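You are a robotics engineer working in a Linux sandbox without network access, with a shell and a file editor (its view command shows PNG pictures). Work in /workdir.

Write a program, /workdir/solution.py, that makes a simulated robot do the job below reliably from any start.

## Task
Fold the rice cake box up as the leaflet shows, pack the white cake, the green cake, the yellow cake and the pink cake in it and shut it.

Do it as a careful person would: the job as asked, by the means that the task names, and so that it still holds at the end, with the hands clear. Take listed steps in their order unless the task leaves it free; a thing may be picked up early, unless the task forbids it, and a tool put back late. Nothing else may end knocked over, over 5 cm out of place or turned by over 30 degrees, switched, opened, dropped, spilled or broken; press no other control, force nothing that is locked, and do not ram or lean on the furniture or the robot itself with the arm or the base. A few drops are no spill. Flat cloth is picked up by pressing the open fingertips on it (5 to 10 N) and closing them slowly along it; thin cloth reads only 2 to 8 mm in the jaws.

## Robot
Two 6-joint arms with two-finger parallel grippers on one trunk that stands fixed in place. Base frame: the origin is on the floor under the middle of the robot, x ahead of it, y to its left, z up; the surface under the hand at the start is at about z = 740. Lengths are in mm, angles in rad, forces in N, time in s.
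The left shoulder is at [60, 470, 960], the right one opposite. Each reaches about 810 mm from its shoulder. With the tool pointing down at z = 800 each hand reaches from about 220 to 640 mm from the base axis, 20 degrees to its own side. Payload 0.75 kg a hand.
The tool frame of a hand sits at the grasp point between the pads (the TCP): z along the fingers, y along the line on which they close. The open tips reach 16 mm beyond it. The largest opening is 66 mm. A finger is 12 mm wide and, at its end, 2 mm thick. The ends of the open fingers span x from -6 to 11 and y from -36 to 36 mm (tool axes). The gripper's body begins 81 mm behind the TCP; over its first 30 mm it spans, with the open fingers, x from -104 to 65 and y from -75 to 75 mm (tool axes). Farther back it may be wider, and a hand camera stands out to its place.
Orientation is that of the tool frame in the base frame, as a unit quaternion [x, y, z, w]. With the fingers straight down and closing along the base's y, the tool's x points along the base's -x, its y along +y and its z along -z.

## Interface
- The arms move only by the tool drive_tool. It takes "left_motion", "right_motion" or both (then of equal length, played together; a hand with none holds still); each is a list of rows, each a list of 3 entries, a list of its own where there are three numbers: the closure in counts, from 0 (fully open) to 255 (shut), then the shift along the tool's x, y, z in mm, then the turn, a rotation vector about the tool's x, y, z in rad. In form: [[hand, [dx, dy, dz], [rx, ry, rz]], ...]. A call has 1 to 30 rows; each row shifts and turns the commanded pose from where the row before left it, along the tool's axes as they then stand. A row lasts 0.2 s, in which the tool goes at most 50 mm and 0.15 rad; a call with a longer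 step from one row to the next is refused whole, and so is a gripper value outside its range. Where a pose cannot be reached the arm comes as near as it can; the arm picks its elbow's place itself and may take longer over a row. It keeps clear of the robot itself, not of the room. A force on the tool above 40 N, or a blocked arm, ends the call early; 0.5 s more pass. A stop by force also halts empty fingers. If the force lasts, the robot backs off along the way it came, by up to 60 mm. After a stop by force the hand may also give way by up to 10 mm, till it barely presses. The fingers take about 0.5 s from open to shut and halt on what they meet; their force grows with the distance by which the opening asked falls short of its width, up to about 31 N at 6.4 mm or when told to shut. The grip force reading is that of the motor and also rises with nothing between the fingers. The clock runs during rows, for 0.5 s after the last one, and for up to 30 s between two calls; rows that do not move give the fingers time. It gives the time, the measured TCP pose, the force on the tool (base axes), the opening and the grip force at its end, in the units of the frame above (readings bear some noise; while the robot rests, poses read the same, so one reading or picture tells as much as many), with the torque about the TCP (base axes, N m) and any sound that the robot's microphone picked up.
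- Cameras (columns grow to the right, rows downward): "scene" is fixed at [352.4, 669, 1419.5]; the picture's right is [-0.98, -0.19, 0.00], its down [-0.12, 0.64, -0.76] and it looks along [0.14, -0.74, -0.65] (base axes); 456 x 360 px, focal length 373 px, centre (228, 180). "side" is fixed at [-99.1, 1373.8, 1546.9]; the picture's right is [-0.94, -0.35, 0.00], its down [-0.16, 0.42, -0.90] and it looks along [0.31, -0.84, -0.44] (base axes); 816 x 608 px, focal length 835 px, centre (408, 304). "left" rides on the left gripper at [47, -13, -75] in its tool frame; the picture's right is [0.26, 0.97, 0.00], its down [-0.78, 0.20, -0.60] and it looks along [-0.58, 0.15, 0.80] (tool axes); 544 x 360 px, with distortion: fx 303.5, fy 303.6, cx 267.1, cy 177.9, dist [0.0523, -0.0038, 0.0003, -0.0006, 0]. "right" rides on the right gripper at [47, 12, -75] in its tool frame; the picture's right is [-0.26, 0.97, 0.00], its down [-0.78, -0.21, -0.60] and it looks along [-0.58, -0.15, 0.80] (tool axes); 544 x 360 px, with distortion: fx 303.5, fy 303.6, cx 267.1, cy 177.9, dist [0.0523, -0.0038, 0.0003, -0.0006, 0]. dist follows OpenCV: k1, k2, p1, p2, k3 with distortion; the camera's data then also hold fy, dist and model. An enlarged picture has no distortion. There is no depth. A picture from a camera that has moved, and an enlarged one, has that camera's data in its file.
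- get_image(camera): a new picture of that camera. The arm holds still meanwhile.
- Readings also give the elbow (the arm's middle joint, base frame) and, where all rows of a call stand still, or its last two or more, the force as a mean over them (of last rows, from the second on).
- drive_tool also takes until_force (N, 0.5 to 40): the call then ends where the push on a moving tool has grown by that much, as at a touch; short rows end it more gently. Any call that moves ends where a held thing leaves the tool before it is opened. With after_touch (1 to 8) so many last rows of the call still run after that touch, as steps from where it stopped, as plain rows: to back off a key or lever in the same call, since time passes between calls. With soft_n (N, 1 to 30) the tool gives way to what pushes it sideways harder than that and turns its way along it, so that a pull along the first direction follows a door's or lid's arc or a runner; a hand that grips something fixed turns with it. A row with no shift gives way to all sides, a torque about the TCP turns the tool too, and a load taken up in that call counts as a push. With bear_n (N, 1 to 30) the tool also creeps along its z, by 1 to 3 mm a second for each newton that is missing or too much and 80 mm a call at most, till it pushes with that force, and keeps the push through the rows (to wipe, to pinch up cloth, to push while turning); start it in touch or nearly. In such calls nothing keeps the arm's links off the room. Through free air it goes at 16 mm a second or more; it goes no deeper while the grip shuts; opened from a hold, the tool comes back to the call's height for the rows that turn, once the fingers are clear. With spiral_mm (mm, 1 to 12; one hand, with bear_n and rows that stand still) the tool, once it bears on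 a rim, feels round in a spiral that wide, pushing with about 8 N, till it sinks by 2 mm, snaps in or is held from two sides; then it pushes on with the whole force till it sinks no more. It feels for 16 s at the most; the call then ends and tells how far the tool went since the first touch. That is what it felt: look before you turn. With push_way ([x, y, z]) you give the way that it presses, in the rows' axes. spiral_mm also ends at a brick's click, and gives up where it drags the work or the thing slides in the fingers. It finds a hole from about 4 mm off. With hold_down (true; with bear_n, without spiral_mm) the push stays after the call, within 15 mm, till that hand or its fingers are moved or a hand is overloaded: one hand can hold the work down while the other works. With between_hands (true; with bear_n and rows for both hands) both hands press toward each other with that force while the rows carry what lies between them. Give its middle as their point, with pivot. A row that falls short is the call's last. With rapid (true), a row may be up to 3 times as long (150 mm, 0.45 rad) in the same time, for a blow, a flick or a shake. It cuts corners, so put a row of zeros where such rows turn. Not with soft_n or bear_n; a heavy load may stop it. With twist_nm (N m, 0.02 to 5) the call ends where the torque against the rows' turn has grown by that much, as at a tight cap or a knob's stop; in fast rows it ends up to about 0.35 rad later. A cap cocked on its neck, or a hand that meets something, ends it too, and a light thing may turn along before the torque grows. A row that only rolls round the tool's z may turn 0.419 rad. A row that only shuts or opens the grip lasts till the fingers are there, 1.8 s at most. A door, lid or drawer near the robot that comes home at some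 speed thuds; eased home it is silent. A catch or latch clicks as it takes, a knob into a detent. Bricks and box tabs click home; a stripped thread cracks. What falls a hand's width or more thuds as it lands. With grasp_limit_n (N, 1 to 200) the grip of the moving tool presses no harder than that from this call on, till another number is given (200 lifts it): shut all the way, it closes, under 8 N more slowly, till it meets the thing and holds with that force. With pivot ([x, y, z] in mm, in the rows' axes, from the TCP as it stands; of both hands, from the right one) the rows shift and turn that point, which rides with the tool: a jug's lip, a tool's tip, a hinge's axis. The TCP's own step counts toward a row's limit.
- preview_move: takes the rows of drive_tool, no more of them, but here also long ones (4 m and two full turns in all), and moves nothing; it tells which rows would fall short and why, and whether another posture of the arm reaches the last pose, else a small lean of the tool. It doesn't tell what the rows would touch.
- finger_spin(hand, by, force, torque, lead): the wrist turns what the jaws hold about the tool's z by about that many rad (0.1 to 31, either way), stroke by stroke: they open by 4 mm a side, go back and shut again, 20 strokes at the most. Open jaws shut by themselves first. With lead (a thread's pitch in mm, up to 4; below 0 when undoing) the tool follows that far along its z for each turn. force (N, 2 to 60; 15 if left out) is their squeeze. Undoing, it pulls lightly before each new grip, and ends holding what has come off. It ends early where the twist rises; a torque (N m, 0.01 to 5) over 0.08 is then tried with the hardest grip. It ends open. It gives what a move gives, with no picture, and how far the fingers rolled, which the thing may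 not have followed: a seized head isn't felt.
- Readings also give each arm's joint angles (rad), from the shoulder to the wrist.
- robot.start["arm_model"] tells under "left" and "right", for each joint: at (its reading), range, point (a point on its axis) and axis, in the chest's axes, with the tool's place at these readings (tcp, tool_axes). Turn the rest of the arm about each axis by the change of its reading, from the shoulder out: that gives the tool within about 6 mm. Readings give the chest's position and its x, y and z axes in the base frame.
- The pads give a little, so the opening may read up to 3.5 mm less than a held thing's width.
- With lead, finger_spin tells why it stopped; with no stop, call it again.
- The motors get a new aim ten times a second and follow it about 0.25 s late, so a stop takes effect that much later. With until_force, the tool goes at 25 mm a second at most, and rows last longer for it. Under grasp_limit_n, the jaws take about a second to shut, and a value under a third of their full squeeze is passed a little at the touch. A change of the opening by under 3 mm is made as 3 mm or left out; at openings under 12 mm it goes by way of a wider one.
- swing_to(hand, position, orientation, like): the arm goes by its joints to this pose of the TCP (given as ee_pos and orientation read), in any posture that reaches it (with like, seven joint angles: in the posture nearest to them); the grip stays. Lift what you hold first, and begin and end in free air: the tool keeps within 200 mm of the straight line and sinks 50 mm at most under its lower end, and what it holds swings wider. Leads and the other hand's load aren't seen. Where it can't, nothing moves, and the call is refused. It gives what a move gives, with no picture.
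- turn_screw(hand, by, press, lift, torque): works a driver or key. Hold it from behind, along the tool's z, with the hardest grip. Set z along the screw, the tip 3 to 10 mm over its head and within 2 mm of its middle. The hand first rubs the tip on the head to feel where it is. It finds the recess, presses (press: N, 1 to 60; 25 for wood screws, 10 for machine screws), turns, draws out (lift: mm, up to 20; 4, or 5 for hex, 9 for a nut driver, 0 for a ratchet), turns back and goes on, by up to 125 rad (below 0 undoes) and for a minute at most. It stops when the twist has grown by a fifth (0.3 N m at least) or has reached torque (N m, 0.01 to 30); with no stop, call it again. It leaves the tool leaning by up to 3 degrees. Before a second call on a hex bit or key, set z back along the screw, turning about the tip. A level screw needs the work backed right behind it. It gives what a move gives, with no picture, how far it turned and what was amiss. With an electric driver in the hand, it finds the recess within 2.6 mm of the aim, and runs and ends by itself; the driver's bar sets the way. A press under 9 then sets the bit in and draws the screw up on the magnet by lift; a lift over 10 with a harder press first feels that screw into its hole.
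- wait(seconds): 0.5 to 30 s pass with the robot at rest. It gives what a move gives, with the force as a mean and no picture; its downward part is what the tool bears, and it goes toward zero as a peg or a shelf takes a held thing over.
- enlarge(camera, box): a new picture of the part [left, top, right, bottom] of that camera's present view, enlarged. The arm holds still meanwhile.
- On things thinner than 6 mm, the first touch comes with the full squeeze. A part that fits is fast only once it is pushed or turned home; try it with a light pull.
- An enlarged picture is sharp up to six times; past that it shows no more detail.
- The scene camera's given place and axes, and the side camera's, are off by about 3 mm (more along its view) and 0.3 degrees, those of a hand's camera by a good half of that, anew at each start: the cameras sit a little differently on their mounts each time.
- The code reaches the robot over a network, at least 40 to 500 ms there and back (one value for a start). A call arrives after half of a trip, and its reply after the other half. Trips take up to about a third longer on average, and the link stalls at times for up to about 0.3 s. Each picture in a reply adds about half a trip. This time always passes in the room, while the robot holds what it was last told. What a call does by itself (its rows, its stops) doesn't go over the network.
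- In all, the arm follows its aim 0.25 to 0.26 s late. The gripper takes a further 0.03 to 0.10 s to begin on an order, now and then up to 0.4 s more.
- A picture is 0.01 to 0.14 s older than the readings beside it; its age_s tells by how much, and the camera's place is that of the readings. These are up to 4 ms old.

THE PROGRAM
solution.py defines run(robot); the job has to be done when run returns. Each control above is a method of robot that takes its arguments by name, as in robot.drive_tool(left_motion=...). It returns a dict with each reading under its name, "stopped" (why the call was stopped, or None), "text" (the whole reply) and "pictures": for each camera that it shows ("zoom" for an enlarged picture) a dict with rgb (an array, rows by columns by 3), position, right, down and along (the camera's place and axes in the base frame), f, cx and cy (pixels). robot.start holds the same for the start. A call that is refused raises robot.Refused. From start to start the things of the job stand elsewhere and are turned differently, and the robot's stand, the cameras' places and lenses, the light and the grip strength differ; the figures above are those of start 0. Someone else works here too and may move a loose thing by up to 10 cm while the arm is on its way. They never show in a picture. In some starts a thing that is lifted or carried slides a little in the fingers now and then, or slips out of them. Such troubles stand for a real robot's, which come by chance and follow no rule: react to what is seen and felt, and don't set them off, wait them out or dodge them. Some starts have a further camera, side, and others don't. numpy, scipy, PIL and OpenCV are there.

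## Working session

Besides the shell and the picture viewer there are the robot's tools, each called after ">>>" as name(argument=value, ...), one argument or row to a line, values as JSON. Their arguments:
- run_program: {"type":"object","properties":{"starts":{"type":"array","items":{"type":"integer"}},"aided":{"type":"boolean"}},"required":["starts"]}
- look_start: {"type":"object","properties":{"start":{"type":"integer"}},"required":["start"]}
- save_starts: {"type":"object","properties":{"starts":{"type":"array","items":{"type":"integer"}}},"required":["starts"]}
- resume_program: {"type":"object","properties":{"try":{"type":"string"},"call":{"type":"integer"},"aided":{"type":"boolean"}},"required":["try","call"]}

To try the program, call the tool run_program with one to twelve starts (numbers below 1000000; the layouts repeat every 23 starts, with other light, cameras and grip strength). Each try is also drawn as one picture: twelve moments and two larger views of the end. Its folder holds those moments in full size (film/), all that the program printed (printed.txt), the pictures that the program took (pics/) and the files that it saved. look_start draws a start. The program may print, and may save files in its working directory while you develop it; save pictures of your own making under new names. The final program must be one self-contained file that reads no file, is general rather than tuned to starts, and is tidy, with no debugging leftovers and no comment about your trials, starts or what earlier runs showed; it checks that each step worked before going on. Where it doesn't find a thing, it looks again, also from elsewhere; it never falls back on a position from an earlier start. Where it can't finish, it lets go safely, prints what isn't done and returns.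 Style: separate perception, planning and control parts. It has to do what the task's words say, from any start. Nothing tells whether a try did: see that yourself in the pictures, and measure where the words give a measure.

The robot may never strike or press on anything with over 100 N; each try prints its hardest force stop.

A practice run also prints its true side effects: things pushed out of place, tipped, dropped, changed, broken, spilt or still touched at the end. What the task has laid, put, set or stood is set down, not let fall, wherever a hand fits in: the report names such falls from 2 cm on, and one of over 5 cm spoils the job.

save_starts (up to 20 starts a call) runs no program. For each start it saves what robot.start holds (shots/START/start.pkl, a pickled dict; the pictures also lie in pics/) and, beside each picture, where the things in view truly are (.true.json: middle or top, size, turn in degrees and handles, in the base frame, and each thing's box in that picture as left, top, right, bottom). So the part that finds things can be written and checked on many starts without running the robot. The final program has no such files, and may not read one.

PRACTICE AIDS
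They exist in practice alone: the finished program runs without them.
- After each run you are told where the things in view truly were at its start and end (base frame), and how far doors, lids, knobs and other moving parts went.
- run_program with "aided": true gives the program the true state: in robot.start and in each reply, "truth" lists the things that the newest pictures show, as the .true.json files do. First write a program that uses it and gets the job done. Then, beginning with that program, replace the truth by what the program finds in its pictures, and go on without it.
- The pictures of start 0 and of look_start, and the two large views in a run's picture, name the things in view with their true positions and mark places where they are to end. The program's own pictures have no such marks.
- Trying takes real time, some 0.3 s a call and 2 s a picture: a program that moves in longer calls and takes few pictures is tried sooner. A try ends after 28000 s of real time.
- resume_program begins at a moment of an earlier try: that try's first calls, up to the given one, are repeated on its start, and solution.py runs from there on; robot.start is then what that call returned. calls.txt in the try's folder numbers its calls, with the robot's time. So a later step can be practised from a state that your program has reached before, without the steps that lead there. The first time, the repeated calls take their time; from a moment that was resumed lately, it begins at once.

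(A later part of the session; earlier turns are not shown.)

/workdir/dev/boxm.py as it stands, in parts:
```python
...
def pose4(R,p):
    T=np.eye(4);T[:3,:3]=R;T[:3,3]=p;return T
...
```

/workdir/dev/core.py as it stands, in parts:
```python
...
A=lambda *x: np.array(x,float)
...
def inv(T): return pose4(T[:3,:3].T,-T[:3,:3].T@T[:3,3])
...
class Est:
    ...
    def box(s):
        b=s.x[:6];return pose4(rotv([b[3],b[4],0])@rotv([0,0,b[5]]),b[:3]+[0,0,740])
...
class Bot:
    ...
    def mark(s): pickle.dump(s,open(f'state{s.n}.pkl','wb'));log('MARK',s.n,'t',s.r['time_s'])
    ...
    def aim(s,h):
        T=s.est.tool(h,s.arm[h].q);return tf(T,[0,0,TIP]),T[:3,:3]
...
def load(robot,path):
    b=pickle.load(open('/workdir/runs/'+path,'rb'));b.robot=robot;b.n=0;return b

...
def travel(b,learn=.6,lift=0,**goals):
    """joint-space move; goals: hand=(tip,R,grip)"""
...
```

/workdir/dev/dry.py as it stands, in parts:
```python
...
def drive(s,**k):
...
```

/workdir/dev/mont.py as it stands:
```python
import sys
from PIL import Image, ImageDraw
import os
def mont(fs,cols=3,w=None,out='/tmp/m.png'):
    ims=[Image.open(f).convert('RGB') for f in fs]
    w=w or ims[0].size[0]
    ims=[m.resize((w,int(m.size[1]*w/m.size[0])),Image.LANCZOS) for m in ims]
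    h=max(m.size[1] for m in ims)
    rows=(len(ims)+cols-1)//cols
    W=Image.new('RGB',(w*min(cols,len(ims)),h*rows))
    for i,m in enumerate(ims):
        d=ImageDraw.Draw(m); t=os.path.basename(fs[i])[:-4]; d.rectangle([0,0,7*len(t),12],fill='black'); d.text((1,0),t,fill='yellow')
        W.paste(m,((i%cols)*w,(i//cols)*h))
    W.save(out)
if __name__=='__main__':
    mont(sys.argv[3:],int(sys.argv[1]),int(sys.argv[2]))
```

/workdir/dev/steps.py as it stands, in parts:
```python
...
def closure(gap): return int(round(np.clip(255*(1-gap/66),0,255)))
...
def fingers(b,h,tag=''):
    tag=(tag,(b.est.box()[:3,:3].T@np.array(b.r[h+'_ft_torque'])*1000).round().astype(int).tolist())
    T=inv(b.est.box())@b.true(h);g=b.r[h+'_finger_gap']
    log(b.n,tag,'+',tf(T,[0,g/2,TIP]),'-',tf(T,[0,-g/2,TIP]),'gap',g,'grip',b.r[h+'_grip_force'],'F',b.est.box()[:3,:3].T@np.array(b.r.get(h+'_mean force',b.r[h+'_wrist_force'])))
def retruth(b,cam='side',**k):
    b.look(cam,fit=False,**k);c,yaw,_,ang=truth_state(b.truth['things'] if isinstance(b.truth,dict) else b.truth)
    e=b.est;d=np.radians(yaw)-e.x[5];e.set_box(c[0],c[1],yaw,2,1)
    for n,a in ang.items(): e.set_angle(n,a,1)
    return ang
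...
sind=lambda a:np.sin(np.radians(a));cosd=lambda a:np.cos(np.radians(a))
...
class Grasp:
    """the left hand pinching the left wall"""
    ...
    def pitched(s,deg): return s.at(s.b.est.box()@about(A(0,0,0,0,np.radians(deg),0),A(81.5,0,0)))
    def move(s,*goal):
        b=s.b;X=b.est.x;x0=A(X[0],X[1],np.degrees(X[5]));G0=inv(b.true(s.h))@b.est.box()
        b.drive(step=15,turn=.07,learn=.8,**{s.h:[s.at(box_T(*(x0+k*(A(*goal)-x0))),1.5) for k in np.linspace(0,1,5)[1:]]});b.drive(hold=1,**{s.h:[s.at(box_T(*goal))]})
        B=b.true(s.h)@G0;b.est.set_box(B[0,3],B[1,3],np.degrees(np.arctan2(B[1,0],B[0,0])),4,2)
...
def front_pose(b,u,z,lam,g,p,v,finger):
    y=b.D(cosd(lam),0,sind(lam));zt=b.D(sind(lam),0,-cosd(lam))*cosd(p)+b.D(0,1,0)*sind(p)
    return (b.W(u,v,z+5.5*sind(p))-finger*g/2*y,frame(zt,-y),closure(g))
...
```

```bash
cd /workdir; cat dev/steps.py; cat dev/last.sh
```

```text
from core import *
UP=A(0,0,1)
def closure(gap): return int(round(np.clip(255*(1-gap/66),0,255)))
def wrench(f,at=np.zeros(3)): return np.r_[f,np.cross(at,f)]
def calibrate(b,h,L):
    sh=b.kin[h].pt[1]
    for p,tilt,side,yaw in L:
        p=A(*p);rad=unit((p-sh)*A(1,1,0));tan=np.cross([0,0,1],rad)
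        R=rot(tan,-tilt)@rot(rad,side)@rot([0,0,1],yaw)@DOWN
        b.drive(step=45,turn=.14,learn=.7,**{h:[(p,R)]});b.look(h)
class Crease:
    """world frame of a crease: hinge point, outward direction, the hand's choice of y"""
    def __init__(s,b,hinge,out,r,flip=1):
        s.H=b.W(*hinge,1.5);s.o=b.D(*out,0);s.r=r;s.flip=flip;s.pitch=0
    def e(s,t): t=np.radians(t);return np.cos(t)*s.o+np.sin(t)*UP
    def R(s,lean): return frame(-s.e(90+lean),s.flip*s.e(lean))@rot([0,1,0],s.pitch)
def pry(b,h,c,d=12,N=16,S=8,top=40,turn=.07):
    a=c.H-d*c.o+1.5*UP;l0=-1.5;mid=a+33*c.e(l0)
    travel(b,lift=20,**{h:(mid+30*UP,c.R(l0),0)})
    b.drive(learn=.8,**{h:[(mid+8*UP,)]});b.drive(learn=.8,**{h:[(mid+6*UP,)]});b.show(h,'over')
    gap=lambda l:c.r*np.sqrt(1-((1.5+d*np.sin(np.radians(l))+1.5)/c.r)**2)+d*np.cos(np.radians(l))
    pose=lambda l,g:(a+gap(l)/2*c.e(l),c.R(l),g,wrench(-N*UP,-gap(l)/2*c.e(l)))
    b.drive(step=4,fstep=4,**{h:[(mid,),(mid,None,None,wrench(-N*UP,-33*c.o))]});b.show(h,'pressed')
    b.arm[h].grip=255;b.drive(hold=5,grasp_limit_n=S,**{h:[pose(l0,255)]});b.show(h,'shut')
    b.drive(turn=turn,**{h:[pose(l,255) for l in np.linspace(l0,top,11)[1:]]});b.show(h,'pried')
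def fingers(b,h,tag=''):
    tag=(tag,(b.est.box()[:3,:3].T@np.array(b.r[h+'_ft_torque'])*1000).round().astype(int).tolist())
    T=inv(b.est.box())@b.true(h);g=b.r[h+'_finger_gap']
    log(b.n,tag,'+',tf(T,[0,g/2,TIP]),'-',tf(T,[0,-g/2,TIP]),'gap',g,'grip',b.r[h+'_grip_force'],'F',b.est.box()[:3,:3].T@np.array(b.r.get(h+'_mean force',b.r[h+'_wrist_force'])))
def retruth(b,cam='side',**k):
    b.look(cam,fit=False,**k);c,yaw,_,ang=truth_state(b.truth['things'] if isinstance(b.truth,dict) else b.truth)
    e=b.est;d=np.radians(yaw)-e.x[5];e.set_box(c[0],c[1],yaw,2,1)
    for n,a in ang.items(): e.set_angle(n,a,1)
    return ang
def overfold(b,h,c,t0,top,depth=14,start=48,back=90):
    edge=lambda t:c.H+c.r*c.e(t)
    R=c.R(start-90);n=c.e(start-90);g=30
    depth=min(depth,(c.r*np.sin(np.radians(t0))-4)/np.sin(np.radians(start-4.5)))
    B=edge(t0)+1.5*c.e(t0-90)-depth*c.e(start-4.5)
    mid=B+2.5*n-g/2*n
    travel(b,lift=10,**{h:(mid+25*c.e(start)+10*UP,R,closure(g))})
    b.drive(learn=.8,**{h:[(mid+14*c.e(start),)]});b.drive(step=8,hold=1,**{h:[(mid,)]});fingers(b,h,'under')
    g1=3+depth*np.tan(np.radians(start-t0))*.8
    b.drive(step=6,**{h:[(B-g1/2*n,None,closure(g1+4))]})
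    rp=c.r-depth;b.arm[h].grip=255
    b.drive(step=6,grasp_limit_n=8,hold=2,**{h:[(edge(t)-depth*c.e(start),) for t in np.linspace(t0,start,5)[1:]]});fingers(b,h,'pinched')
    b.look('side',at=tf(inv(b.est.box()),c.H),half=90,fit=False)
    b.drive(turn=.149,grasp_limit_n=20,hold=1,**{h:[(c.H+rp*c.e(t),c.R(t-90)) for t in np.linspace(start,top,12)[1:]]});fingers(b,h,'over')
    b.look('side',at=tf(inv(b.est.box()),c.H),half=90,fit=False)
    b.drive(turn=.149,**{h:[(c.H+rp*c.e(t),c.R(t-90)) for t in np.linspace(top,back,7)[1:]]});fingers(b,h,'back')
    b.arm[h].grip=closure(25);b.drive(hold=1,**{h:[(None,)]});b.drive(learn=.7,**{h:[(c.H+(c.r+25)*c.e(back),)]})
def radial(b,h,p): return unit((p-b.kin[h].pt[1])*A(1,1,0))
def leaning(b,h,p,tilt,flip=1):
    rad=radial(b,h,p);tan=np.cross(UP,rad);t=np.radians(tilt)
    return frame(np.sin(t)*rad-np.cos(t)*UP,flip*tan)
def hold_base(b,h,u,v,tilt=30,N=14,grip=0):
    p=b.W(u,v,3+1.5+5.5*np.sin(np.radians(tilt)));R=leaning(b,h,p,tilt)
    travel(b,lift=20,**{h:(p+60*UP,R,grip)})
    b.drive(learn=.8,**{h:[(p+10*UP,)]})
    b.drive(step=5,fstep=4,**{h:[(p-1.5*UP,),(None,None,None,-N*UP)]});b.show(h,'holding')
def let_go(b,h,up=70):
    p=b.tip(h);b.drive(fstep=8,**{h:[(p,None,None,0),(p+up*UP,)]})
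def truth_ang(b): return truth_state(b.truth['things'] if isinstance(b.truth,dict) else b.truth)[3]
def carry(b,x,y,deg,h='left',wall='sideL',u=0):
    s=1 if wall=='sideL' else -1;c=Crease(b,(u,86.5*s),(0,s),49.3,s);t=b.est.angles()[wall];p=c.H+28*c.e(t);R=c.R(t-90)
    travel(b,lift=15,**{h:(c.H+75*c.e(t),R,closure(40))});b.drive(learn=.8,**{h:[(c.H+58*c.e(t),)]});b.drive(step=15,learn=.6,**{h:[(p,)]})
    b.arm[h].grip=255;b.drive(hold=4,grasp_limit_n=25,**{h:[(None,)]});fingers(b,h,'pinched')
    B=b.est.box();X=b.est.x;x0=A(X[0],X[1],np.degrees(X[5]));G=inv(B)@pose4(R,p);W=[]
    for k in np.linspace(0,1,9)[1:]:
        T=box_T(*(x0+k*(A(x,y,deg)-x0)))@G;W.append((T[:3,3]+2*UP,T[:3,:3]))
    G0=inv(b.true(h))@B
    b.drive(step=15,turn=.07,learn=.8,**{h:W});b.drive(hold=1,**{h:[(T[:3,3],)]})
    B=b.true(h)@G0;b.est.set_box(B[0,3],B[1,3],np.degrees(np.arctan2(B[1,0],B[0,0])),5,3)
    b.arm[h].grip=closure(40);b.drive(hold=1,**{h:[(None,)]});b.drive(learn=.6,**{h:[(T[:3,3]+60*UP,)]})
def pry2(b,h,c,N=18,S=13,top=32,turn=.05):
    d=min(14,62-c.r);a=c.H-d*c.o+1.5*UP;l0=-2;mid=a+33*c.e(l0)
    travel(b,lift=20,**{h:(mid+35*UP,c.R(l0),0)})
    b.drive(learn=.8,**{h:[(mid+8*UP,)]});b.drive(learn=.8,**{h:[(mid+6*UP,)]})
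    gap=lambda l:c.r*np.sqrt(1-((3+d*np.sin(np.radians(l)))/c.r)**2)+d*np.cos(np.radians(l))
    pose=lambda l,g,n=N,k=1:(a+gap(l)/2*c.e(l),c.R(l),g,wrench(-n*UP,-k*gap(l)/2*c.e(l)))
    b.drive(step=4,fstep=4,**{h:[(mid,),(mid,None,None,wrench(-10*UP,-10*c.o))]})
    b.arm[h].grip=255;b.drive(hold=4,grasp_limit_n=4,**{h:[pose(l0,255,10,.3)]});fingers(b,h,'touch')
    b.drive(fstep=4,**{h:[pose(l0,255,N,.8)]})
    b.drive(hold=2,grasp_limit_n=S,**{h:[pose(l0,255,N,.8)]});fingers(b,h,'shut')
    b.drive(turn=turn,**{h:[pose(l,255) for l in np.linspace(l0,top,11)[1:]]});fingers(b,h,'pried');held=b.r[h+'_finger_gap']>c.r-6
    b.arm[h].grip=0;p,R=b.tip(h),b.true(h)[:3,:3]
    b.drive(fstep=8,**{h:[(p,R,0,0),(p+8*UP+4*c.o,),(p+40*UP+10*c.o,c.R(10))]});return held
def sweep(b,h,c,t0,top,lean=10,push=3):
    R=c.R(-lean);f=c.e(90-lean-4.5);mid=lambda B:B-33*c.e(-lean)
    def tip(t,depth=12):
        C=c.H+c.r*c.e(t)+1.5*c.e(t-90)
        if t>=85.5-lean: return C-depth*c.e(t)
        return C-min(depth,(C[2]-740.5)/f[2])*f
    p0=tip(t0)
    travel(b,lift=15,**{h:(mid(p0+7*c.o+25*UP),R,0)});b.drive(learn=.8,**{h:[(mid(p0+7*c.o+5*UP),)]})
    low=(p0[2]<743)*3*UP
    b.drive(step=4,hold=1,**{h:[(mid(p0+6*c.o),None,None,-low),(mid(p0),None,None,-low),(None,None,None,-push*c.o-low)]});fingers(b,h,'engaged')
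    s0=np.linalg.norm(c.H+c.r*c.e(t0)+1.5*c.e(t0-90)-p0)
    T=np.arange(t0+8,top+7.9,8).clip(0,top);W=[]
    for t in T:
        w=np.clip((50-t)/25,0,1);F=-push*w*c.e(t)+1.5*c.e(t+90)
        W.append((mid(tip(t,s0+(12-s0)*np.clip((t-25)/35,0,1))),None,None,F))
    b.drive(step=9,hold=2,**{h:W});fingers(b,h,'over');b.look('scene',at=tf(inv(b.est.box()),c.H),half=110,fit=False)
    b.drive(step=20,**{h:[(mid(tip(t)),None,None,0) for t in (min(top,130),90)]+[(mid(c.H+c.r*c.e(55)+10*c.o),),(mid(c.H+c.r*c.e(55)+10*c.o+35*UP),)]})
sind=lambda a:np.sin(np.radians(a));cosd=lambda a:np.cos(np.radians(a))
def clamp_angle(r,d,l): return 94.5+l+np.degrees(np.arcsin(np.clip((d*cosd(l+4.5)-1.5*sind(l+4.5)-1.2)/r,-1,1)))
def clamp_gap(r,d,l):
    t=min(clamp_angle(r,d,l),175);return (d*sind(t)+1.5*cosd(t)+1.5)/max(sind(t-l),.3)
def path_cost(b,h,poses):
    try: q=solve(b,h,*poses[0])
    except RuntimeError: return 1e3
    Q=[]
    for p,R in poses:
        q,e=b.est.joints(h,pose4(R,p-R[:,2]*TIP),q);Q.append(q)
        if e>1: return 1e3
    Q=np.degrees(Q);return max(0,25-np.abs(Q[:,4]).min())*3+max(0,35-Q[:,2].min())*2
def choose_pitch(b,h,c,poses):
    cost={}
    for c.pitch in (0,8,-8,16,-16,24,-24): cost[c.pitch]=path_cost(b,h,poses())+abs(c.pitch)
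    c.pitch=min(cost,key=cost.get);log('pitch',c.pitch,cost[c.pitch])
def fold(b,h,c,t0,target=160,lmax=45,dmax=42):
    r=c.r;d=min(dmax,62-r*cosd(t0));a=c.H-d*c.o+1.5*UP;l0=-2 if t0<12 else 0;mid=a+33*c.e(l0)
    L=next((l for l in range(15,lmax) if clamp_angle(r,d,l)>=target),lmax)
    choose_pitch(b,h,c,lambda:[(a+(33-l*.3)*c.e(l),c.R(l)) for l in np.linspace(0,L,8)]);a=a+5.5*abs(sind(c.pitch))*UP;mid=a+33*c.e(l0)
    S=13 if t0<3 else 8;N=18 if t0<3 else 13
    pose=lambda l,g,grip=255,n=N,k=1:(a+g/2*c.e(l),c.R(l),grip,wrench(-n*UP,-k*g/2*c.e(l)))
    top=max(r*sind(t0),10)+12
    travel(b,lift=15,**{h:(mid+(top+10)*UP,c.R(l0),0)})
    b.drive(learn=.8,**{h:[(mid+top*UP,)]});b.drive(learn=.8,step=15,**{h:[(mid+6*UP,)]})
    b.drive(step=4,fstep=4,**{h:[(mid,),pose(l0,66,0,10,.3 if t0<12 else 1)]})
    if t0<42:
        s=(r*sind(t0)-1.5*cosd(t0)-1.5)-(d+r*cosd(t0))*sind(l0)
        stuck=lambda l:d*cosd(l)+np.sqrt(max(r*r-(s+1.5*cosd(l)+d*sind(l))**2,0))-s*.08
        b.arm[h].grip=255;b.drive(hold=3,grasp_limit_n=4,**{h:[pose(l0,stuck(l0),255,10,.3 if t0<12 else 1)]});fingers(b,h,'touch')
        b.drive(fstep=4,**{h:[pose(l0,stuck(l0),k=.8)]})
        ls=np.linspace(l0,L,5)
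        for la,lb in zip(ls,ls[1:]):
            g=b.r[h+'_finger_gap'];closed=g<stuck(la)-8
            if closed and t0<15: break
            model=(lambda l:clamp_gap(r,d,l)+(g-clamp_gap(r,d,la))*(lb-l)/(lb-la)) if closed else stuck
            b.drive(turn=.06,grasp_limit_n=S,**{h:[pose(l,model(l)) for l in np.linspace(la,lb,4)[1:]]});fingers(b,h,f'l={lb:.0f} stuck {stuck(lb):.0f} clamp {clamp_gap(r,d,lb):.0f}')
    else:
        ge=clamp_gap(r,d,L);K=14
        b.drive(turn=.1,grasp_limit_n=10,**{h:[pose(L*min(1,k/K/.6),66+(ge-66)*k/K,closure(66+(ge-66)*k/K)) for k in range(1,K+1)]});fingers(b,h,f'd={d:.0f} L={L} ge={ge:.0f}')
        b.arm[h].grip=255;b.drive(hold=1,**{h:[(None,)]});fingers(b,h,'clamp')
    b.look('scene',at=tf(inv(b.est.box()),c.H),half=110,fit=False)
    l=np.degrees(np.arctan2(b.aim(h)[1][:,1]@UP*c.flip,b.aim(h)[1][:,1]@c.o*c.flip));g=b.r[h+'_finger_gap']
    b.drive(turn=.149,fstep=8,grasp_limit_n=200,**{h:[pose(l*(1-k),g+(66-g)*k,closure(g+(66-g)*k),8) for k in np.linspace(0,1,8)[1:]]+[(mid+4*UP+2*c.o,c.R(0),0,0),(mid+(r+20)*UP+6*c.o,)]})
def ear(b,name,top=158,h='left',rho=45,back=95):
    P=b.est.poses();s=1 if name[-1]=='L' else -1;f=-1 if name[0]=='f' else 1;S=P['side'+name[-1]]
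    up=S[:3,1]*s;n=S[:3,2];H=tf(S,[f*78.2,s*(86.5+30),1.5]);a0=b.est.angles()[name]
    e=lambda a:f*S[:3,0]*cosd(a)+n*sind(a)
    best=None
    for flip in(1,-1):
        poses=[(H+rho*e(a),frame(-up,flip*e(a+90))) for a in np.linspace(a0,top,12)]
        c=path_cost(b,h,poses)
        if c<1e3: c+=np.abs(solve(b,h,*poses[0])-b.arm[h].q)[5]
        if best is None or c<best[0]: best=(c,flip)
    flip=best[1];pose=lambda a,z=0:(H+rho*e(a)+z*up,frame(-up,flip*e(a+90)))
    travel(b,lift=10,**{h:(*pose(a0,45),closure(36))});b.drive(learn=.8,**{h:[pose(a0,28)]});b.drive(step=15,learn=.6,**{h:[pose(a0)]})
    b.arm[h].grip=255;b.drive(hold=2,grasp_limit_n=200,**{h:[(None,)]});g=b.r[h+'_finger_gap']
    b.drive(turn=.149,hold=1,**{h:[pose(a) for a in np.linspace(a0,top,22)[1:]]});b.show(h,f'{name} gap {g}')
    b.look('scene',at=tf(inv(b.est.box()),H),half=130,fit=False)
    b.drive(turn=.149,**{h:[pose(a) for a in np.linspace(top,back,9)[1:]]})
    b.arm[h].grip=closure(30);b.drive(learn=.6,**{h:[(None,),(None,),pose(back,45)]})
class Grasp:
    """the left hand pinching the left wall"""
    def __init__(s,b,u=10,h='left',upright=90):
        s.b=b;s.h=h;c=Crease(b,(u,86.5),(0,1),49.3);t=b.est.angles()['sideL']
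        travel(b,lift=15,**{h:(c.H+75*c.e(t),c.R(t-90),closure(40))});b.drive(learn=.8,**{h:[(c.H+58*c.e(t),)]});b.drive(step=15,learn=.6,**{h:[(c.H+26*c.e(t),)]})
        b.arm[h].grip=255;b.drive(hold=2,grasp_limit_n=200,**{h:[(None,)]});b.drive(**{h:[(c.H+26*c.e(upright),c.R(upright-90))]});fingers(b,h,'pinched')
        s.G=inv(b.est.box())@pose4(c.R(upright-90),c.H+26*c.e(upright));b.est.set_angle('sideL',upright,2)
    def at(s,B,lift=0): T=B@s.G;return (T[:3,3]+lift*UP,T[:3,:3])
    def pitched(s,deg): return s.at(s.b.est.box()@about(A(0,0,0,0,np.radians(deg),0),A(81.5,0,0)))
    def move(s,*goal):
        b=s.b;X=b.est.x;x0=A(X[0],X[1],np.degrees(X[5]));G0=inv(b.true(s.h))@b.est.box()
        b.drive(step=15,turn=.07,learn=.8,**{s.h:[s.at(box_T(*(x0+k*(A(*goal)-x0))),1.5) for k in np.linspace(0,1,5)[1:]]});b.drive(hold=1,**{s.h:[s.at(box_T(*goal))]})
        B=b.true(s.h)@G0;b.est.set_box(B[0,3],B[1,3],np.degrees(np.arctan2(B[1,0],B[0,0])),4,2)
    def release(s):
        b=s.b;h=s.h;b.arm[h].grip=closure(36);b.drive(learn=.6,**{h:[(None,),(None,),(b.aim(h)[0]+60*UP,)]})
def front_pose(b,u,z,lam,g,p,v,finger):
    y=b.D(cosd(lam),0,sind(lam));zt=b.D(sind(lam),0,-cosd(lam))*cosd(p)+b.D(0,1,0)*sind(p)
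    return (b.W(u,v,z+5.5*sind(p))-finger*g/2*y,frame(zt,-y),closure(g))
def front1(b,G,p=15,v=-42,h='right'):
    P=lambda u,z,lam=10,g=66:front_pose(b,u,z,lam,g,p,v,-1)
    b.drive(hold=1,turn=.05,left=[G.pitched(5)])
    travel(b,lift=10,right=P(-198,70));b.drive(learn=.8,right=[P(-198,20)]);b.drive(learn=.5,right=[P(-196,8)]);b.look('side',at=(-120,0,20),half=130,fit=False)
    b.drive(step=6,right=[P(-183,12),P(-173,29),P(-158,50)],left=[G.pitched(5),G.pitched(3),G.pitched(0)]);b.look('side',at=(-120,0,20),half=130,fit=False)
    b.drive(step=10,right=[P(-138,64,14),P(-110,72,18,56),P(-80,72,22,46),P(-58,62,25,40),P(-48,52,25,40)]);fingers(b,h);b.look('side',at=(-80,0,20),half=130,fit=False)
    b.drive(step=20,right=[P(-58,66,25,40),P(-90,80,22,46),P(-145,80,15),P(-150,115,15)])
def front2(b,p=15,v=-42,h='right'):
    P=lambda u,z,lam,g:front_pose(b,u,z,lam,g,p,v,1)
    b.drive(learn=.8,right=[P(-145,115,22,45),P(-145,66,22,45)])
    b.drive(step=10,right=[P(-100,68,22,45),P(-70,66,22,45),P(-48,57,18,45)]);fingers(b,h);b.look('side',at=(-80,0,20),half=130,fit=False)
    b.drive(step=5,hold=1,right=[P(-46,44,14,40),P(-51,30,8,33.5)]);fingers(b,h);b.look('side',at=(-80,0,20),half=130,fit=False)
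    b.drive(step=4,hold=1,right=[P(-60,20,3,24),P(-70,16,0,13.5)]);fingers(b,h);b.look('side',at=(-80,0,20),half=130,fit=False)
    b.arm[h].grip=255;b.drive(hold=3,right=[(None,)]);fingers(b,h);b.look('side',at=(-80,0,20),half=130,fit=False)
    b.arm[h].grip=closure(40);b.drive(hold=2,right=[(None,)]);T=b.aim(h);b.drive(right=[(T[0]-70*T[1][:,2],)])
#!/bin/bash
# last.sh [cols] [width]: log and montage of the newest run
cd /workdir; d=$(ls -d runs/* | tail -1); echo $d $(tail -1 $d/calls.txt); cat $d/log.txt; rm -f /tmp/m.png
ls $d/v*.png >/dev/null 2>&1 && python3 dev/mont.py ${1:-3} ${2:-456} $d/v*.png
true
```

```bash
cd /workdir; dev/last.sh 3 456; ls start0 start0/pics; ls /tmp/*.png | head -30; cat runs/032_start1/calls.txt | tail -30
```

```text
runs/032_start1 230 386.4 s enlarge
6 ('pinched', [-109, 77, -50]) + [13.1, 86.4, 28.4] - [13.2, 84.5, 28.4] gap 1.9 grip 33.7 F [-0.7, 4.6, 1.3]
9  TRUE [396.0, 183.0, 743.0] 30.0 1 front=1 sideL=89 sideR=75 fearL=77 fearR=82 bearL=84 bearR=81
MARK 9 t 348.3
14  TRUE [398.0, 184.0, 749.0] 30.0 5 front=-1 back=5 sideL=90 sideR=75 fearL=77 fearR=82 bearL=84 bearR=80
16  TRUE [402.0, 190.0, 742.0] 32.0 0 front=19 top=11 inner=9 sideL=88 sideR=75 fearL=78 fearR=82 bearL=84 bearR=80
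17 ('', [39, -92, -60]) + [-48.4, -45.4, 51.6] - [-12.2, -45.5, 68.3] gap 39.9 grip 0.0 F [-11.2, -6.0, 1.4]
18  TRUE [398.0, 186.0, 742.0] 31.0 1 front=6 top=46 sideL=89 sideR=75 fearL=77 fearR=81 bearL=84 bearR=80
20  TRUE [398.0, 186.0, 742.0] 30.0 1 front=6 top=46 sideL=89 sideR=75 fearL=77 fearR=81 bearL=84 bearR=80
MARK 20 t 365.5
23  TRUE [369.0, 174.0, 742.0] 30.0 0 front=6 top=46 sideL=90 sideR=75 fearL=77 fearR=81 bearL=84 bearR=80
MARK 23 t 368.9
25 ('', [-26, -66, -70]) + [-90.4, -43.2, 45.0] - [-47.5, -43.5, 58.9] gap 45.1 grip 0.0 F [-8.3, -4.8, 0.9]
26  TRUE [369.0, 173.0, 742.0] 30.0 0 front=6 top=46 sideL=90 sideR=75 fearL=77 fearR=81 bearL=84 bearR=80
27 ('', [-28, -88, -70]) + [-82.6, -42.3, 29.5] - [-49.7, -42.3, 34.1] gap 33.2 grip 0.0 F [-10.6, -5.7, 2.0]
28  TRUE [369.0, 173.0, 742.0] 30.0 0 front=6 top=46 sideL=90 sideR=75 fearL=77 fearR=85 bearL=84 bearR=80
29 ('', [-61, -126, 60]) + [-83.5, -42.2, 20.4] - [-69.4, -42.2, 20.4] gap 14.1 grip 0.0 F [-12.6, -7.4, 1.0]
30  TRUE [369.0, 173.0, 742.0] 30.0 0 front=6 top=46 sideL=90 sideR=74 fearL=77 fearR=85 bearL=84 bearR=80
31 ('', [68, -62, 20]) + [-76.8, -42.1, 20.7] - [-74.9, -42.1, 20.7] gap 1.9 grip 32.8 F [-12.7, -7.3, 2.2]
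32  TRUE [370.0, 173.0, 742.0] 31.0 0 front=6 top=46 sideL=90 sideR=75 fearL=77 fearR=91 bearL=84 bearR=80
35  TRUE [370.0, 173.0, 741.0] 31.0 0 front=6 top=46 sideL=90 sideR=75 fearL=77 fearR=82 bearL=84 bearR=80
MARK 35 t 386.0
start0:
pics

start0/pics:
000_left.json
000_left.png
000_right.json
000_right.png
000_scene.json
000_scene.png
000_side.json
000_side.png
/tmp/m.png
201 344.5 s drive_tool
202 347.1 s drive_tool
203 348.3 s drive_tool
204 348.6 s enlarge
205 350.2 s drive_tool
206 352.5 s drive_tool
207 353.7 s drive_tool
208 354.8 s drive_tool
209 355.1 s enlarge
210 358.5 s drive_tool
211 358.8 s enlarge
212 362.6 s drive_tool
213 362.9 s enlarge
214 365.5 s drive_tool
215 365.9 s enlarge
216 367.6 s drive_tool
217 368.9 s drive_tool
218 369.2 s enlarge
219 371.2 s drive_tool
220 374.4 s drive_tool
221 374.7 s enlarge
222 377.2 s drive_tool
223 377.4 s enlarge
224 379.7 s drive_tool
225 380.0 s enlarge
226 382.1 s drive_tool
227 382.4 s enlarge
228 384.6 s drive_tool
229 386.0 s drive_tool
230 386.4 s enlarge
```

View /tmp/m.png

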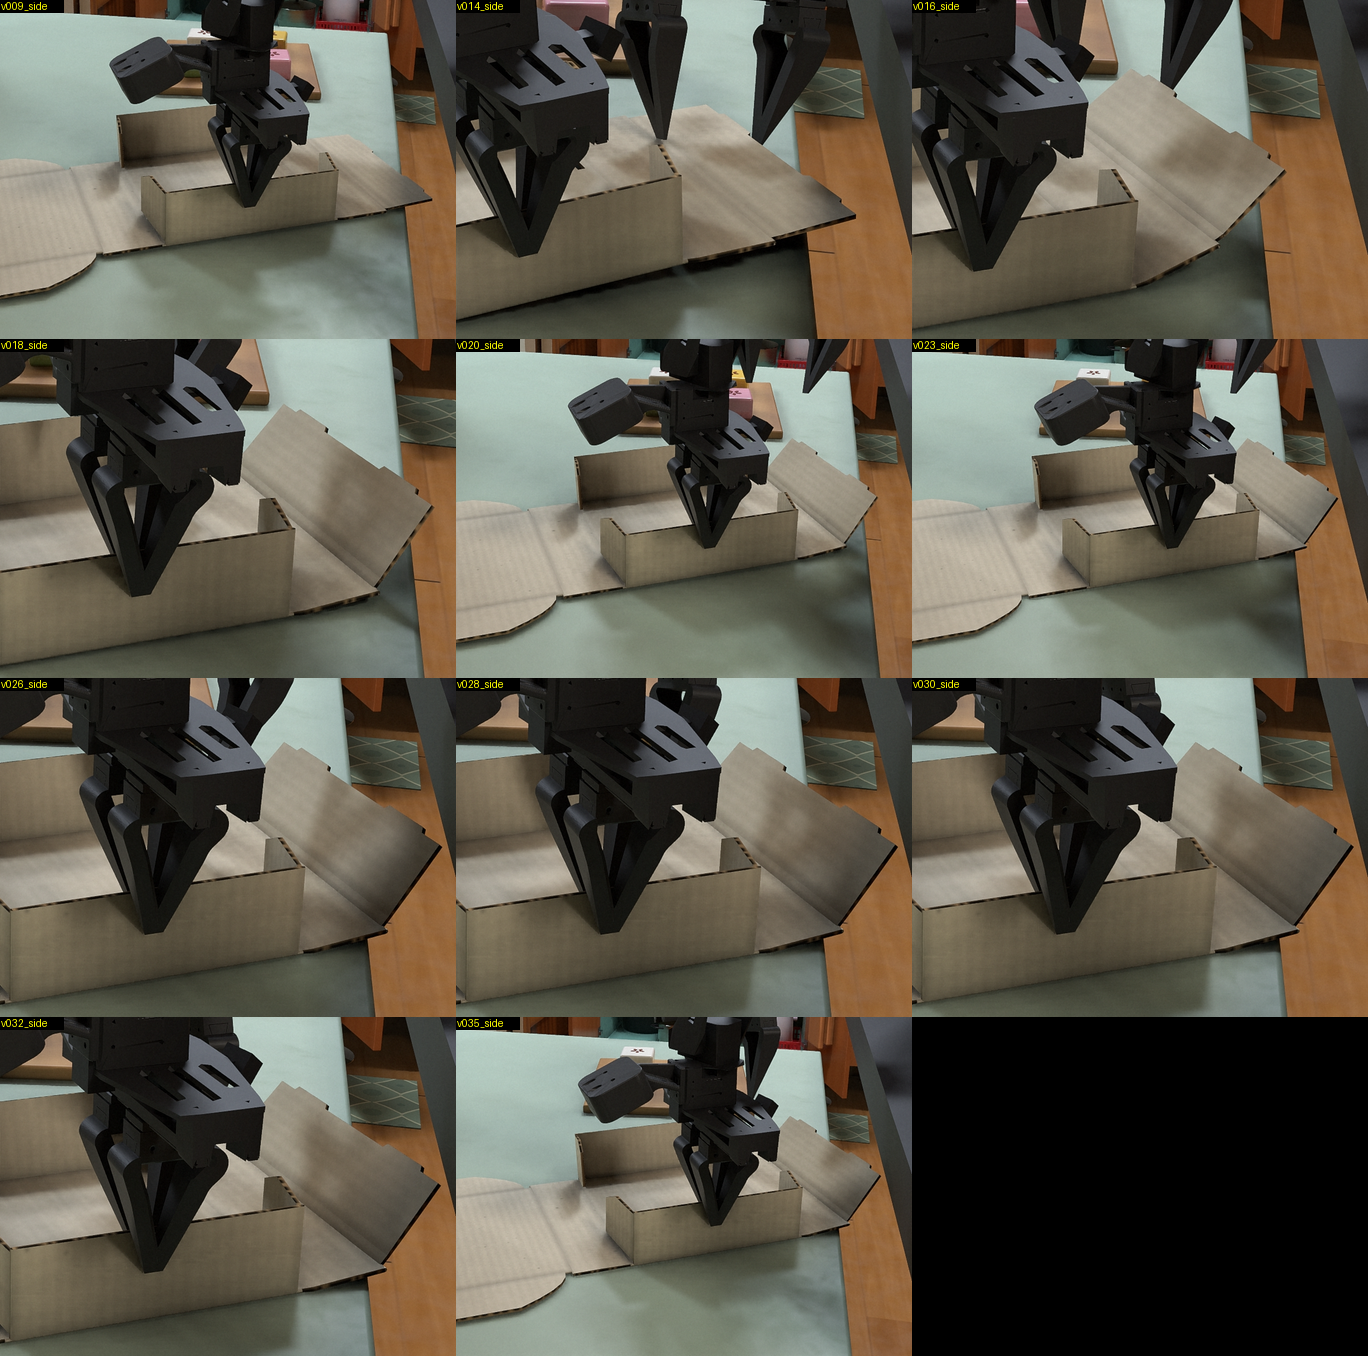

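```bash
cd /workdir
cat >> dev/steps.py <<'E'
def regrasp(b,h='left'):
    G=Grasp.__new__(Grasp);G.b=b;G.h=h;p,R=b.aim(h);G.G=inv(b.est.box())@pose4(R,p);return G
def ev(t): return A(-cosd(t),sind(t))
def front1(b,G,p=15,v=-42,h='right',lam=10,see=True):
    P=lambda q,lam=lam,g=66:front_pose(b,*q,lam,g,p,v,-1)
    look=lambda:see and b.look('side',at=(-100,0,30),half=140,fit=False)
    H=A(-81.8,1.5);T=A(-81.8,50.5);I=A(-74.7,50.5);f=ev(85.5-lam)
    b.drive(hold=1,turn=.05,left=[G.pitched(8)])
    travel(b,lift=10,right=P((-198,70)));b.drive(learn=.8,right=[P((-196,22))]);b.drive(learn=.5,right=[P((-190,9))])
    tip=lambda t:H+105*ev(t)-(30-t/25)*f+1.5*ev(t-90)
    b.drive(step=6,right=[P((-178,9)),P(tip(21)),P(tip(25))],left=[G.pitched(8),G.pitched(3),G.pitched(0)]);look()
    b.drive(step=10,right=[P(tip(t)) for t in range(31,76,6)]);look()
    b.drive(step=10,right=[P(H+78*ev(t)) for t in(82,88,94)]);look()
    b.drive(step=8,right=[P(T+r*ev(t)) for t,r in((120,31),(135,33),(150,36),(165,39))]);look()
    b.drive(step=8,right=[P(I+r*ev(t)) for t,r in((180,34),(195,35),(205,36))]);fingers(b,h);look()
    b.drive(step=20,right=[P(q) for q in((-42,52),(-50,68),(-75,80),(-110,76),(-145,70),(-150,115))])
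def front2(b,p=15,v=-42,h='right'):
    P=lambda q,lam,g:front_pose(b,*q,lam,g,p,v,1)
    look=lambda:b.look('side',at=(-70,0,25),half=120,fit=False)
    T=A(-81.8,50.5);I=A(-74.7,50.5)
    b.drive(learn=.8,right=[P((-145,118),22,50),P((-145,72),22,50)])
    b.drive(step=10,right=[P((-110,74),23,56),P((-82,77),25,60),P((-59,74),25,60),P((-48,64),25,60),P((-42,52),23,54)]);fingers(b,h);look()
    b.drive(step=5,hold=1,right=[P((-43.5,37.5),18,44),P((-49,27),10,36.6)]);fingers(b,h);look()
    b.drive(step=4,hold=1,right=[P((-58,18.5),4,27),P((-67,15),0,18)]);fingers(b,h);look()
    b.arm[h].grip=255;b.drive(hold=3,right=[(P((-73,15),0,10)[0],)]);fingers(b,h);look()
    b.arm[h].grip=closure(40);b.drive(hold=2,right=[(None,)]);T=b.aim(h);b.drive(right=[(T[0]-70*T[1][:,2],)])
E
cat > solution.py <<'E'
import sys; sys.path.insert(0,'/workdir/dev')
from steps import *
def run(robot):
    b=load(robot,'032_start1/state9.pkl');e=b.est
    G=regrasp(b)
    front1(b,G);retruth(b,half=220);b.mark()
    G.move(370,170,30);retruth(b,half=220);b.mark()
    front2(b);retruth(b,half=220);b.mark()
E
cat dev/dry.py; python3 dev/dry.py
```

```text
"""dry run of solution.py on a perfect follower"""
import sys,os,runpy;sys.path.insert(0,'/workdir/dev');os.makedirs('/tmp/dry',exist_ok=True);os.chdir('/tmp/dry');open('log.txt','w')
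import core;from core import *
def call(s,name,**k):
    s.n+=1
    return dict(stopped=None,text='',pictures={})
old=Bot.drive
def drive(s,**k):
    hs=[h for h in HANDS if h in k];k['learn']=0
    s.trace=[];r=old(s,**k)
    for h in HANDS: s.r[h+'_joint angles']=np.insert(s.arm[h].q,2,0)
    for h in hs:
        G=[gaps(s,h,qq[h],s.arm[h].grip,qq.get('left' if h=='right' else 'right')) for qq in s.trace]
        m={a:min(g[a] for g in G) for a in G[0]};Q=np.degrees([qq[h] for qq in s.trace])
        if m['stand']<10 or m['table']<2 or m['arm']<12 or np.abs(Q[:,4]).min()<12: print('WARN',s.n,sys._getframe(1).f_code.co_name,sys._getframe(1).f_lineno,h,{a:round(v) for a,v in m.items()},'q5min',np.abs(Q[:,4]).min().round(),Q[-1].round())
    s.rows=getattr(s,'rows',0)+len(s.trace);return r
import steps;steps.retruth=lambda b,*a,**k:{n:max(v,7) for n,v in b.est.angles().items()};steps.fingers=lambda *a:None
Bot.call=call;Bot.drive=drive;Bot.look=lambda s,*a,**k:None;Bot.mark=lambda s:None;Bot.learn=lambda *a:None
runpy.run_path('/workdir/solution.py')['run'](None)
print(''.join(l for l in open('log.txt') if l.startswith('!!')),'dry ok')Traceback (most recent call last):
  File "/workdir/dev/dry.py", line 19, in <module>
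    runpy.run_path('/workdir/solution.py')['run'](None)
    ~~~~~~~~~~~~~~~~~~~~~~~~~~~~~~~~~~~~~~~~~~~~~^^^^^^
  File "/workdir/solution.py", line 6, in run
    front1(b,G);retruth(b,half=220);b.mark()
    ~~~~~~^^^^^
  File "/workdir/dev/steps.py", line 211, in front1
    b.drive(step=10,right=[P(H+78*ev(t)) for t in(82,88,94)]);look()
    ~~~~~~~^^^^^^^^^^^^^^^^^^^^^^^^^^^^^^^^^^^^^^^^^^^^^^^^^^
  File "/workdir/dev/dry.py", line 10, in drive
    s.trace=[];r=old(s,**k)
                 ~~~^^^^^^^
  File "/workdir/dev/core.py", line 186, in drive
    if e>3: raise RuntimeError(f'unreachable {h} {T[:3,3].round()} {e:.0f} {np.degrees(qn).round()}')
            ^^^^^^^^^^^^^^^^^^^^^^^^^^^^^^^^^^^^^^^^^^^^^^^^^^^^^^^^^^^^^^^^^^^^^^^^^^^^^^^^^^^^^^^^^
RuntimeError: unreachable right [372. 116. 842.] 55 [ 60.  68.  13.   8.  79. -62.]
```

```bash
cd /workdir; python3 - <<'E'
s=open('dev/steps.py').read()
i=s.rindex('def front1');j=s.rindex('def front2')
new='''def front1(b,G,p=17,v=-42,h='right',see=True):
    P=lambda q,lam=10,g=66:front_pose(b,*q,lam,g,p,v,-1)
    look=lambda:see and b.look('side',at=(-100,0,30),half=140,fit=False)
    H=A(-81.8,1.5);T=A(-81.8,50.5);I=A(-74.7,50.5)
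    b.drive(hold=1,turn=.05,left=[G.pitched(8)])
    travel(b,lift=10,right=P((-198,70)));b.drive(learn=.8,right=[P((-196,22))]);b.drive(learn=.5,right=[P((-190,9))])
    def at(t):
        lam=np.interp(t,(31,61),(10,24));return P(H+105*ev(t)-(30-t/25)*ev(85.5-lam)+1.5*ev(t-90),lam,np.interp(t,(37,61),(66,46)))
    b.drive(step=6,right=[P((-178,9)),at(21),at(25)],left=[G.pitched(8),G.pitched(3),G.pitched(0)]);look()
    b.drive(step=10,right=[at(t) for t in range(31,62,6)]);look()
    b.drive(step=10,right=[P(H+78*ev(t),24,46) for t in(70,78,86,94)]);look()
    b.drive(step=8,right=[P(T+r*ev(t),24,46) for t,r in((120,31),(135,33),(150,36),(165,39))]);look()
    b.drive(step=8,right=[P(I+r*ev(t),24,46) for t,r in((180,34),(195,35),(205,36))]);fingers(b,h);look()
    b.drive(step=20,right=[P(q,24,46) for q in((-42,52),(-50,68),(-75,80),(-110,76),(-145,72),(-150,115))])
'''
open('dev/steps.py','w').write(s[:i]+new+s[j:])
E
python3 dev/dry.py
```

```text
WARN 13 front2 220 right {'stand': 8, 'table': 66, 'arm': 100} q5min 26.0 [ 72.  33.  94.  -7.  26. -46.]
 dry ok
```

>>> resume_program(
  try="032_start1",
  call=204,
  aided=true,
)

```text
start 1: the program ran to its end; ended at 395 s after 31 calls; force stops 0; side effects: cake box left side is still touched; picture: runs/033_start1/film.png
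truly, at the start (base frame, mm): rice cake box middle [379.0, 185.0, 741.0], turned -81.0 degrees; white cake middle [490.0, -224.0, 767.0], turned 96.0 degrees; rice cake box inside top [380.0, 185.0, 743.0], turned -81.0 degrees; green cake middle [477.0, -129.0, 767.0], turned 104.0 degrees; yellow cake middle [395.0, -237.0, 767.0], turned 92.0 degrees; pink cake middle [381.0, -142.0, 767.0], turned 100.0 degrees; cake board middle [436.0, -183.0, 746.0], turned 98.0 degrees; rice cake box right front ear middle [290.0, 59.0, 741.0], turned to -0.0 degrees (shut 90.0, open 0.0); rice cake box wall top middle [246.0, 164.0, 741.0], turned to -0.0 degrees (shut 90.0, open 0.0); rice cake box front wall middle [274.0, 169.0, 741.0], turned to -0.0 degrees (shut 90.0, open 0.0); rice cake box inner wall middle [219.0, 160.0, 741.0], turned to -0.0 degrees (shut 90.0, open 0.0); rice cake box right side middle [396.0, 75.0, 741.0], turned to 0.0 degrees (shut 90.0, open 0.0); rice cake box left front ear middle [255.0, 278.0, 741.0], turned to -0.0 degrees (shut 90.0, open 0.0); rice cake box left side middle [362.0, 295.0, 741.0], turned to 0.0 degrees (shut 90.0, open 0.0); rice cake box right back ear middle [500.0, 92.0, 741.0], turned to 0.0 degrees (shut 90.0, open 0.0); rice cake box back wall middle [484.0, 202.0, 741.0], turned to -0.0 degrees (shut 90.0, open 0.0)
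truly, at the end (base frame, mm): rice cake box middle [364.0, 174.0, 741.0], turned -60.0 degrees; white cake middle [490.0, -224.0, 767.0], turned 96.0 degrees; rice cake box inside top [365.0, 175.0, 743.0], turned -60.0 degrees; green cake middle [477.0, -129.0, 767.0], turned 104.0 degrees; yellow cake middle [395.0, -237.0, 767.0], turned 92.0 degrees; pink cake middle [381.0, -142.0, 767.0], turned 100.0 degrees; rice cake box left side middle [320.0, 249.0, 766.0], turned to 89.5 degrees (shut 90.0, open 0.0); rice cake box right front ear middle [324.0, 78.0, 772.0], turned to 81.6 degrees (shut 90.0, open 0.0); rice cake box inner wall middle [284.0, 129.0, 802.0], turned to 33.3 degrees (shut 90.0, open 0.0); rice cake box left back ear middle [404.0, 267.0, 766.0], turned to 83.7 degrees (shut 90.0, open 0.0); rice cake box wall top middle [268.0, 119.0, 783.0], turned to 55.0 degrees (shut 90.0, open 0.0); rice cake box left front ear middle [266.0, 184.0, 766.0], turned to 86.9 degrees (shut 90.0, open 0.0); rice cake box front wall middle [280.0, 126.0, 761.0], turned to 51.6 degrees (shut 90.0, open 0.0); rice cake box right side middle [410.0, 95.0, 766.0], turned to 77.0 degrees (shut 90.0, open 0.0); rice cake box back wall middle [456.0, 228.0, 741.0], turned to 0.0 degrees (shut 90.0, open 0.0); rice cake box right back ear middle [468.0, 159.0, 771.0], turned to 80.3 degrees (shut 90.0, open 0.0)
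truly, parts that move: rice cake box right front ear turns from 90 (shut) to 0 (open) degrees: -0 at the start, -0 to 110.8 on the way, 81.6 at the end; rice cake box wall top turns from 90 (shut) to 0 (open) degrees: -0 at the start, -0 to 97.7 on the way, 55 at the end; rice cake box front wall turns from 90 (shut) to 0 (open) degrees: -0 at the start, -4.2 to 90.8 on the way, 51.6 at the end; rice cake box inner wall turns from 90 (shut) to 0 (open) degrees: -0 at the start, -0 to 63.3 on the way, 33.3 at the end; rice cake box right side turns from 90 (shut) to 0 (open) degrees: 0 at the start, 0 to 91.6 on the way, 77 at the end; rice cake box left front ear turns from 90 (shut) to 0 (open) degrees: -0 at the start, -0 to 95.2 on the way, 86.9 at the end; rice cake box left side turns from 90 (shut) to 0 (open) degrees: 0 at the start, 0 to 90.2 on the way, 89.5 at the end; rice cake box right back ear turns from 90 (shut) to 0 (open) degrees: 0 at the start, 0 to 80.7 on the way, 80.3 at the end
```

```bash
cd /workdir; dev/last.sh 4 380
```

```text
runs/033_start1 235 394.5 s enlarge
6  TRUE [398.0, 193.0, 745.0] 32.0 2 front=9 top=6 inner=5 back=-1 sideL=90 sideR=75 fearL=77 fearR=82 bearL=84 bearR=80
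8  TRUE [400.0, 194.0, 744.0] 33.0 1 front=26 top=31 inner=14 back=-2 sideL=87 sideR=75 fearL=79 fearR=81 bearL=84 bearR=80
10  TRUE [400.0, 195.0, 743.0] 33.0 1 front=72 top=24 inner=8 back=-1 sideL=89 sideR=74 fearL=88 fearR=84 bearL=84 bearR=80
12  TRUE [399.0, 195.0, 743.0] 33.0 1 front=91 top=49 inner=11 back=-1 sideL=89 sideR=76 fearL=90 fearR=104 bearL=84 bearR=80
13 ('', [-121, 231, -40]) + [-39.0, -36.4, 51.8] - [2.1, -36.9, 71.2] gap 45.4 grip 0.1 F [-2.2, -0.0, 12.0]
14  TRUE [399.0, 196.0, 743.0] 34.0 1 front=91 top=88 inner=11 back=-1 sideL=89 sideR=92 fearL=95 fearR=110 bearL=84 bearR=80
16  TRUE [393.0, 189.0, 743.0] 31.0 1 front=50 top=45 inner=2 back=-1 sideL=89 sideR=77 fearL=86 fearR=82 bearL=84 bearR=80
MARK 16 t 372.9
19  TRUE [364.0, 175.0, 743.0] 30.0 1 front=49 top=45 inner=2 back=-1 sideL=89 sideR=77 fearL=87 fearR=82 bearL=84 bearR=80
MARK 19 t 376.3
21 ('', [16, -113, -90]) + [-89.5, -39.9, 36.9] - [-40.4, -40.0, 58.1] gap 53.5 grip 0.1 F [-8.4, -4.8, 3.9]
22  TRUE [365.0, 176.0, 742.0] 31.0 0 front=91 top=76 inner=7 sideL=90 sideR=85 fearL=90 fearR=111 bearL=84 bearR=80
23 ('', [-73, -327, -120]) + [-77.6, -40.0, 40.0] - [-40.0, -40.1, 47.6] gap 38.4 grip 7.2 F [-10.5, -5.5, 10.5]
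24  TRUE [365.0, 177.0, 742.0] 31.0 0 front=90 top=87 inner=13 sideL=90 sideR=92 fearL=90 fearR=108 bearL=84 bearR=80
STOP 25 stopped in row 5 (right hand): the held thing left the tool; the commanded pose is now the measured one
25 ('', [-135, 66, -10]) + [-77.0, -39.5, 31.2] - [-59.4, -39.5, 31.8] gap 17.6 grip 4.1 F [10.4, 5.8, 2.4]
26  TRUE [366.0, 177.0, 742.0] 31.0 0 front=90 top=98 inner=58 sideL=90 sideR=90 fearL=90 fearR=90 bearL=84 bearR=80
27 ('', [-124, -55, 80]) + [-78.8, -39.0, 31.6] - [-63.6, -39.0, 32.5] gap 15.3 grip 33.1 F [10.8, 6.1, 5.0]
28  TRUE [365.0, 176.0, 742.0] 31.0 0 front=89 top=96 inner=63 sideL=90 sideR=90 fearL=90 fearR=90 bearL=84 bearR=80
31  TRUE [364.0, 174.0, 742.0] 30.0 0 front=52 top=55 inner=33 sideL=90 sideR=77 fearL=87 fearR=82 bearL=84 bearR=80
MARK 31 t 394.2
```

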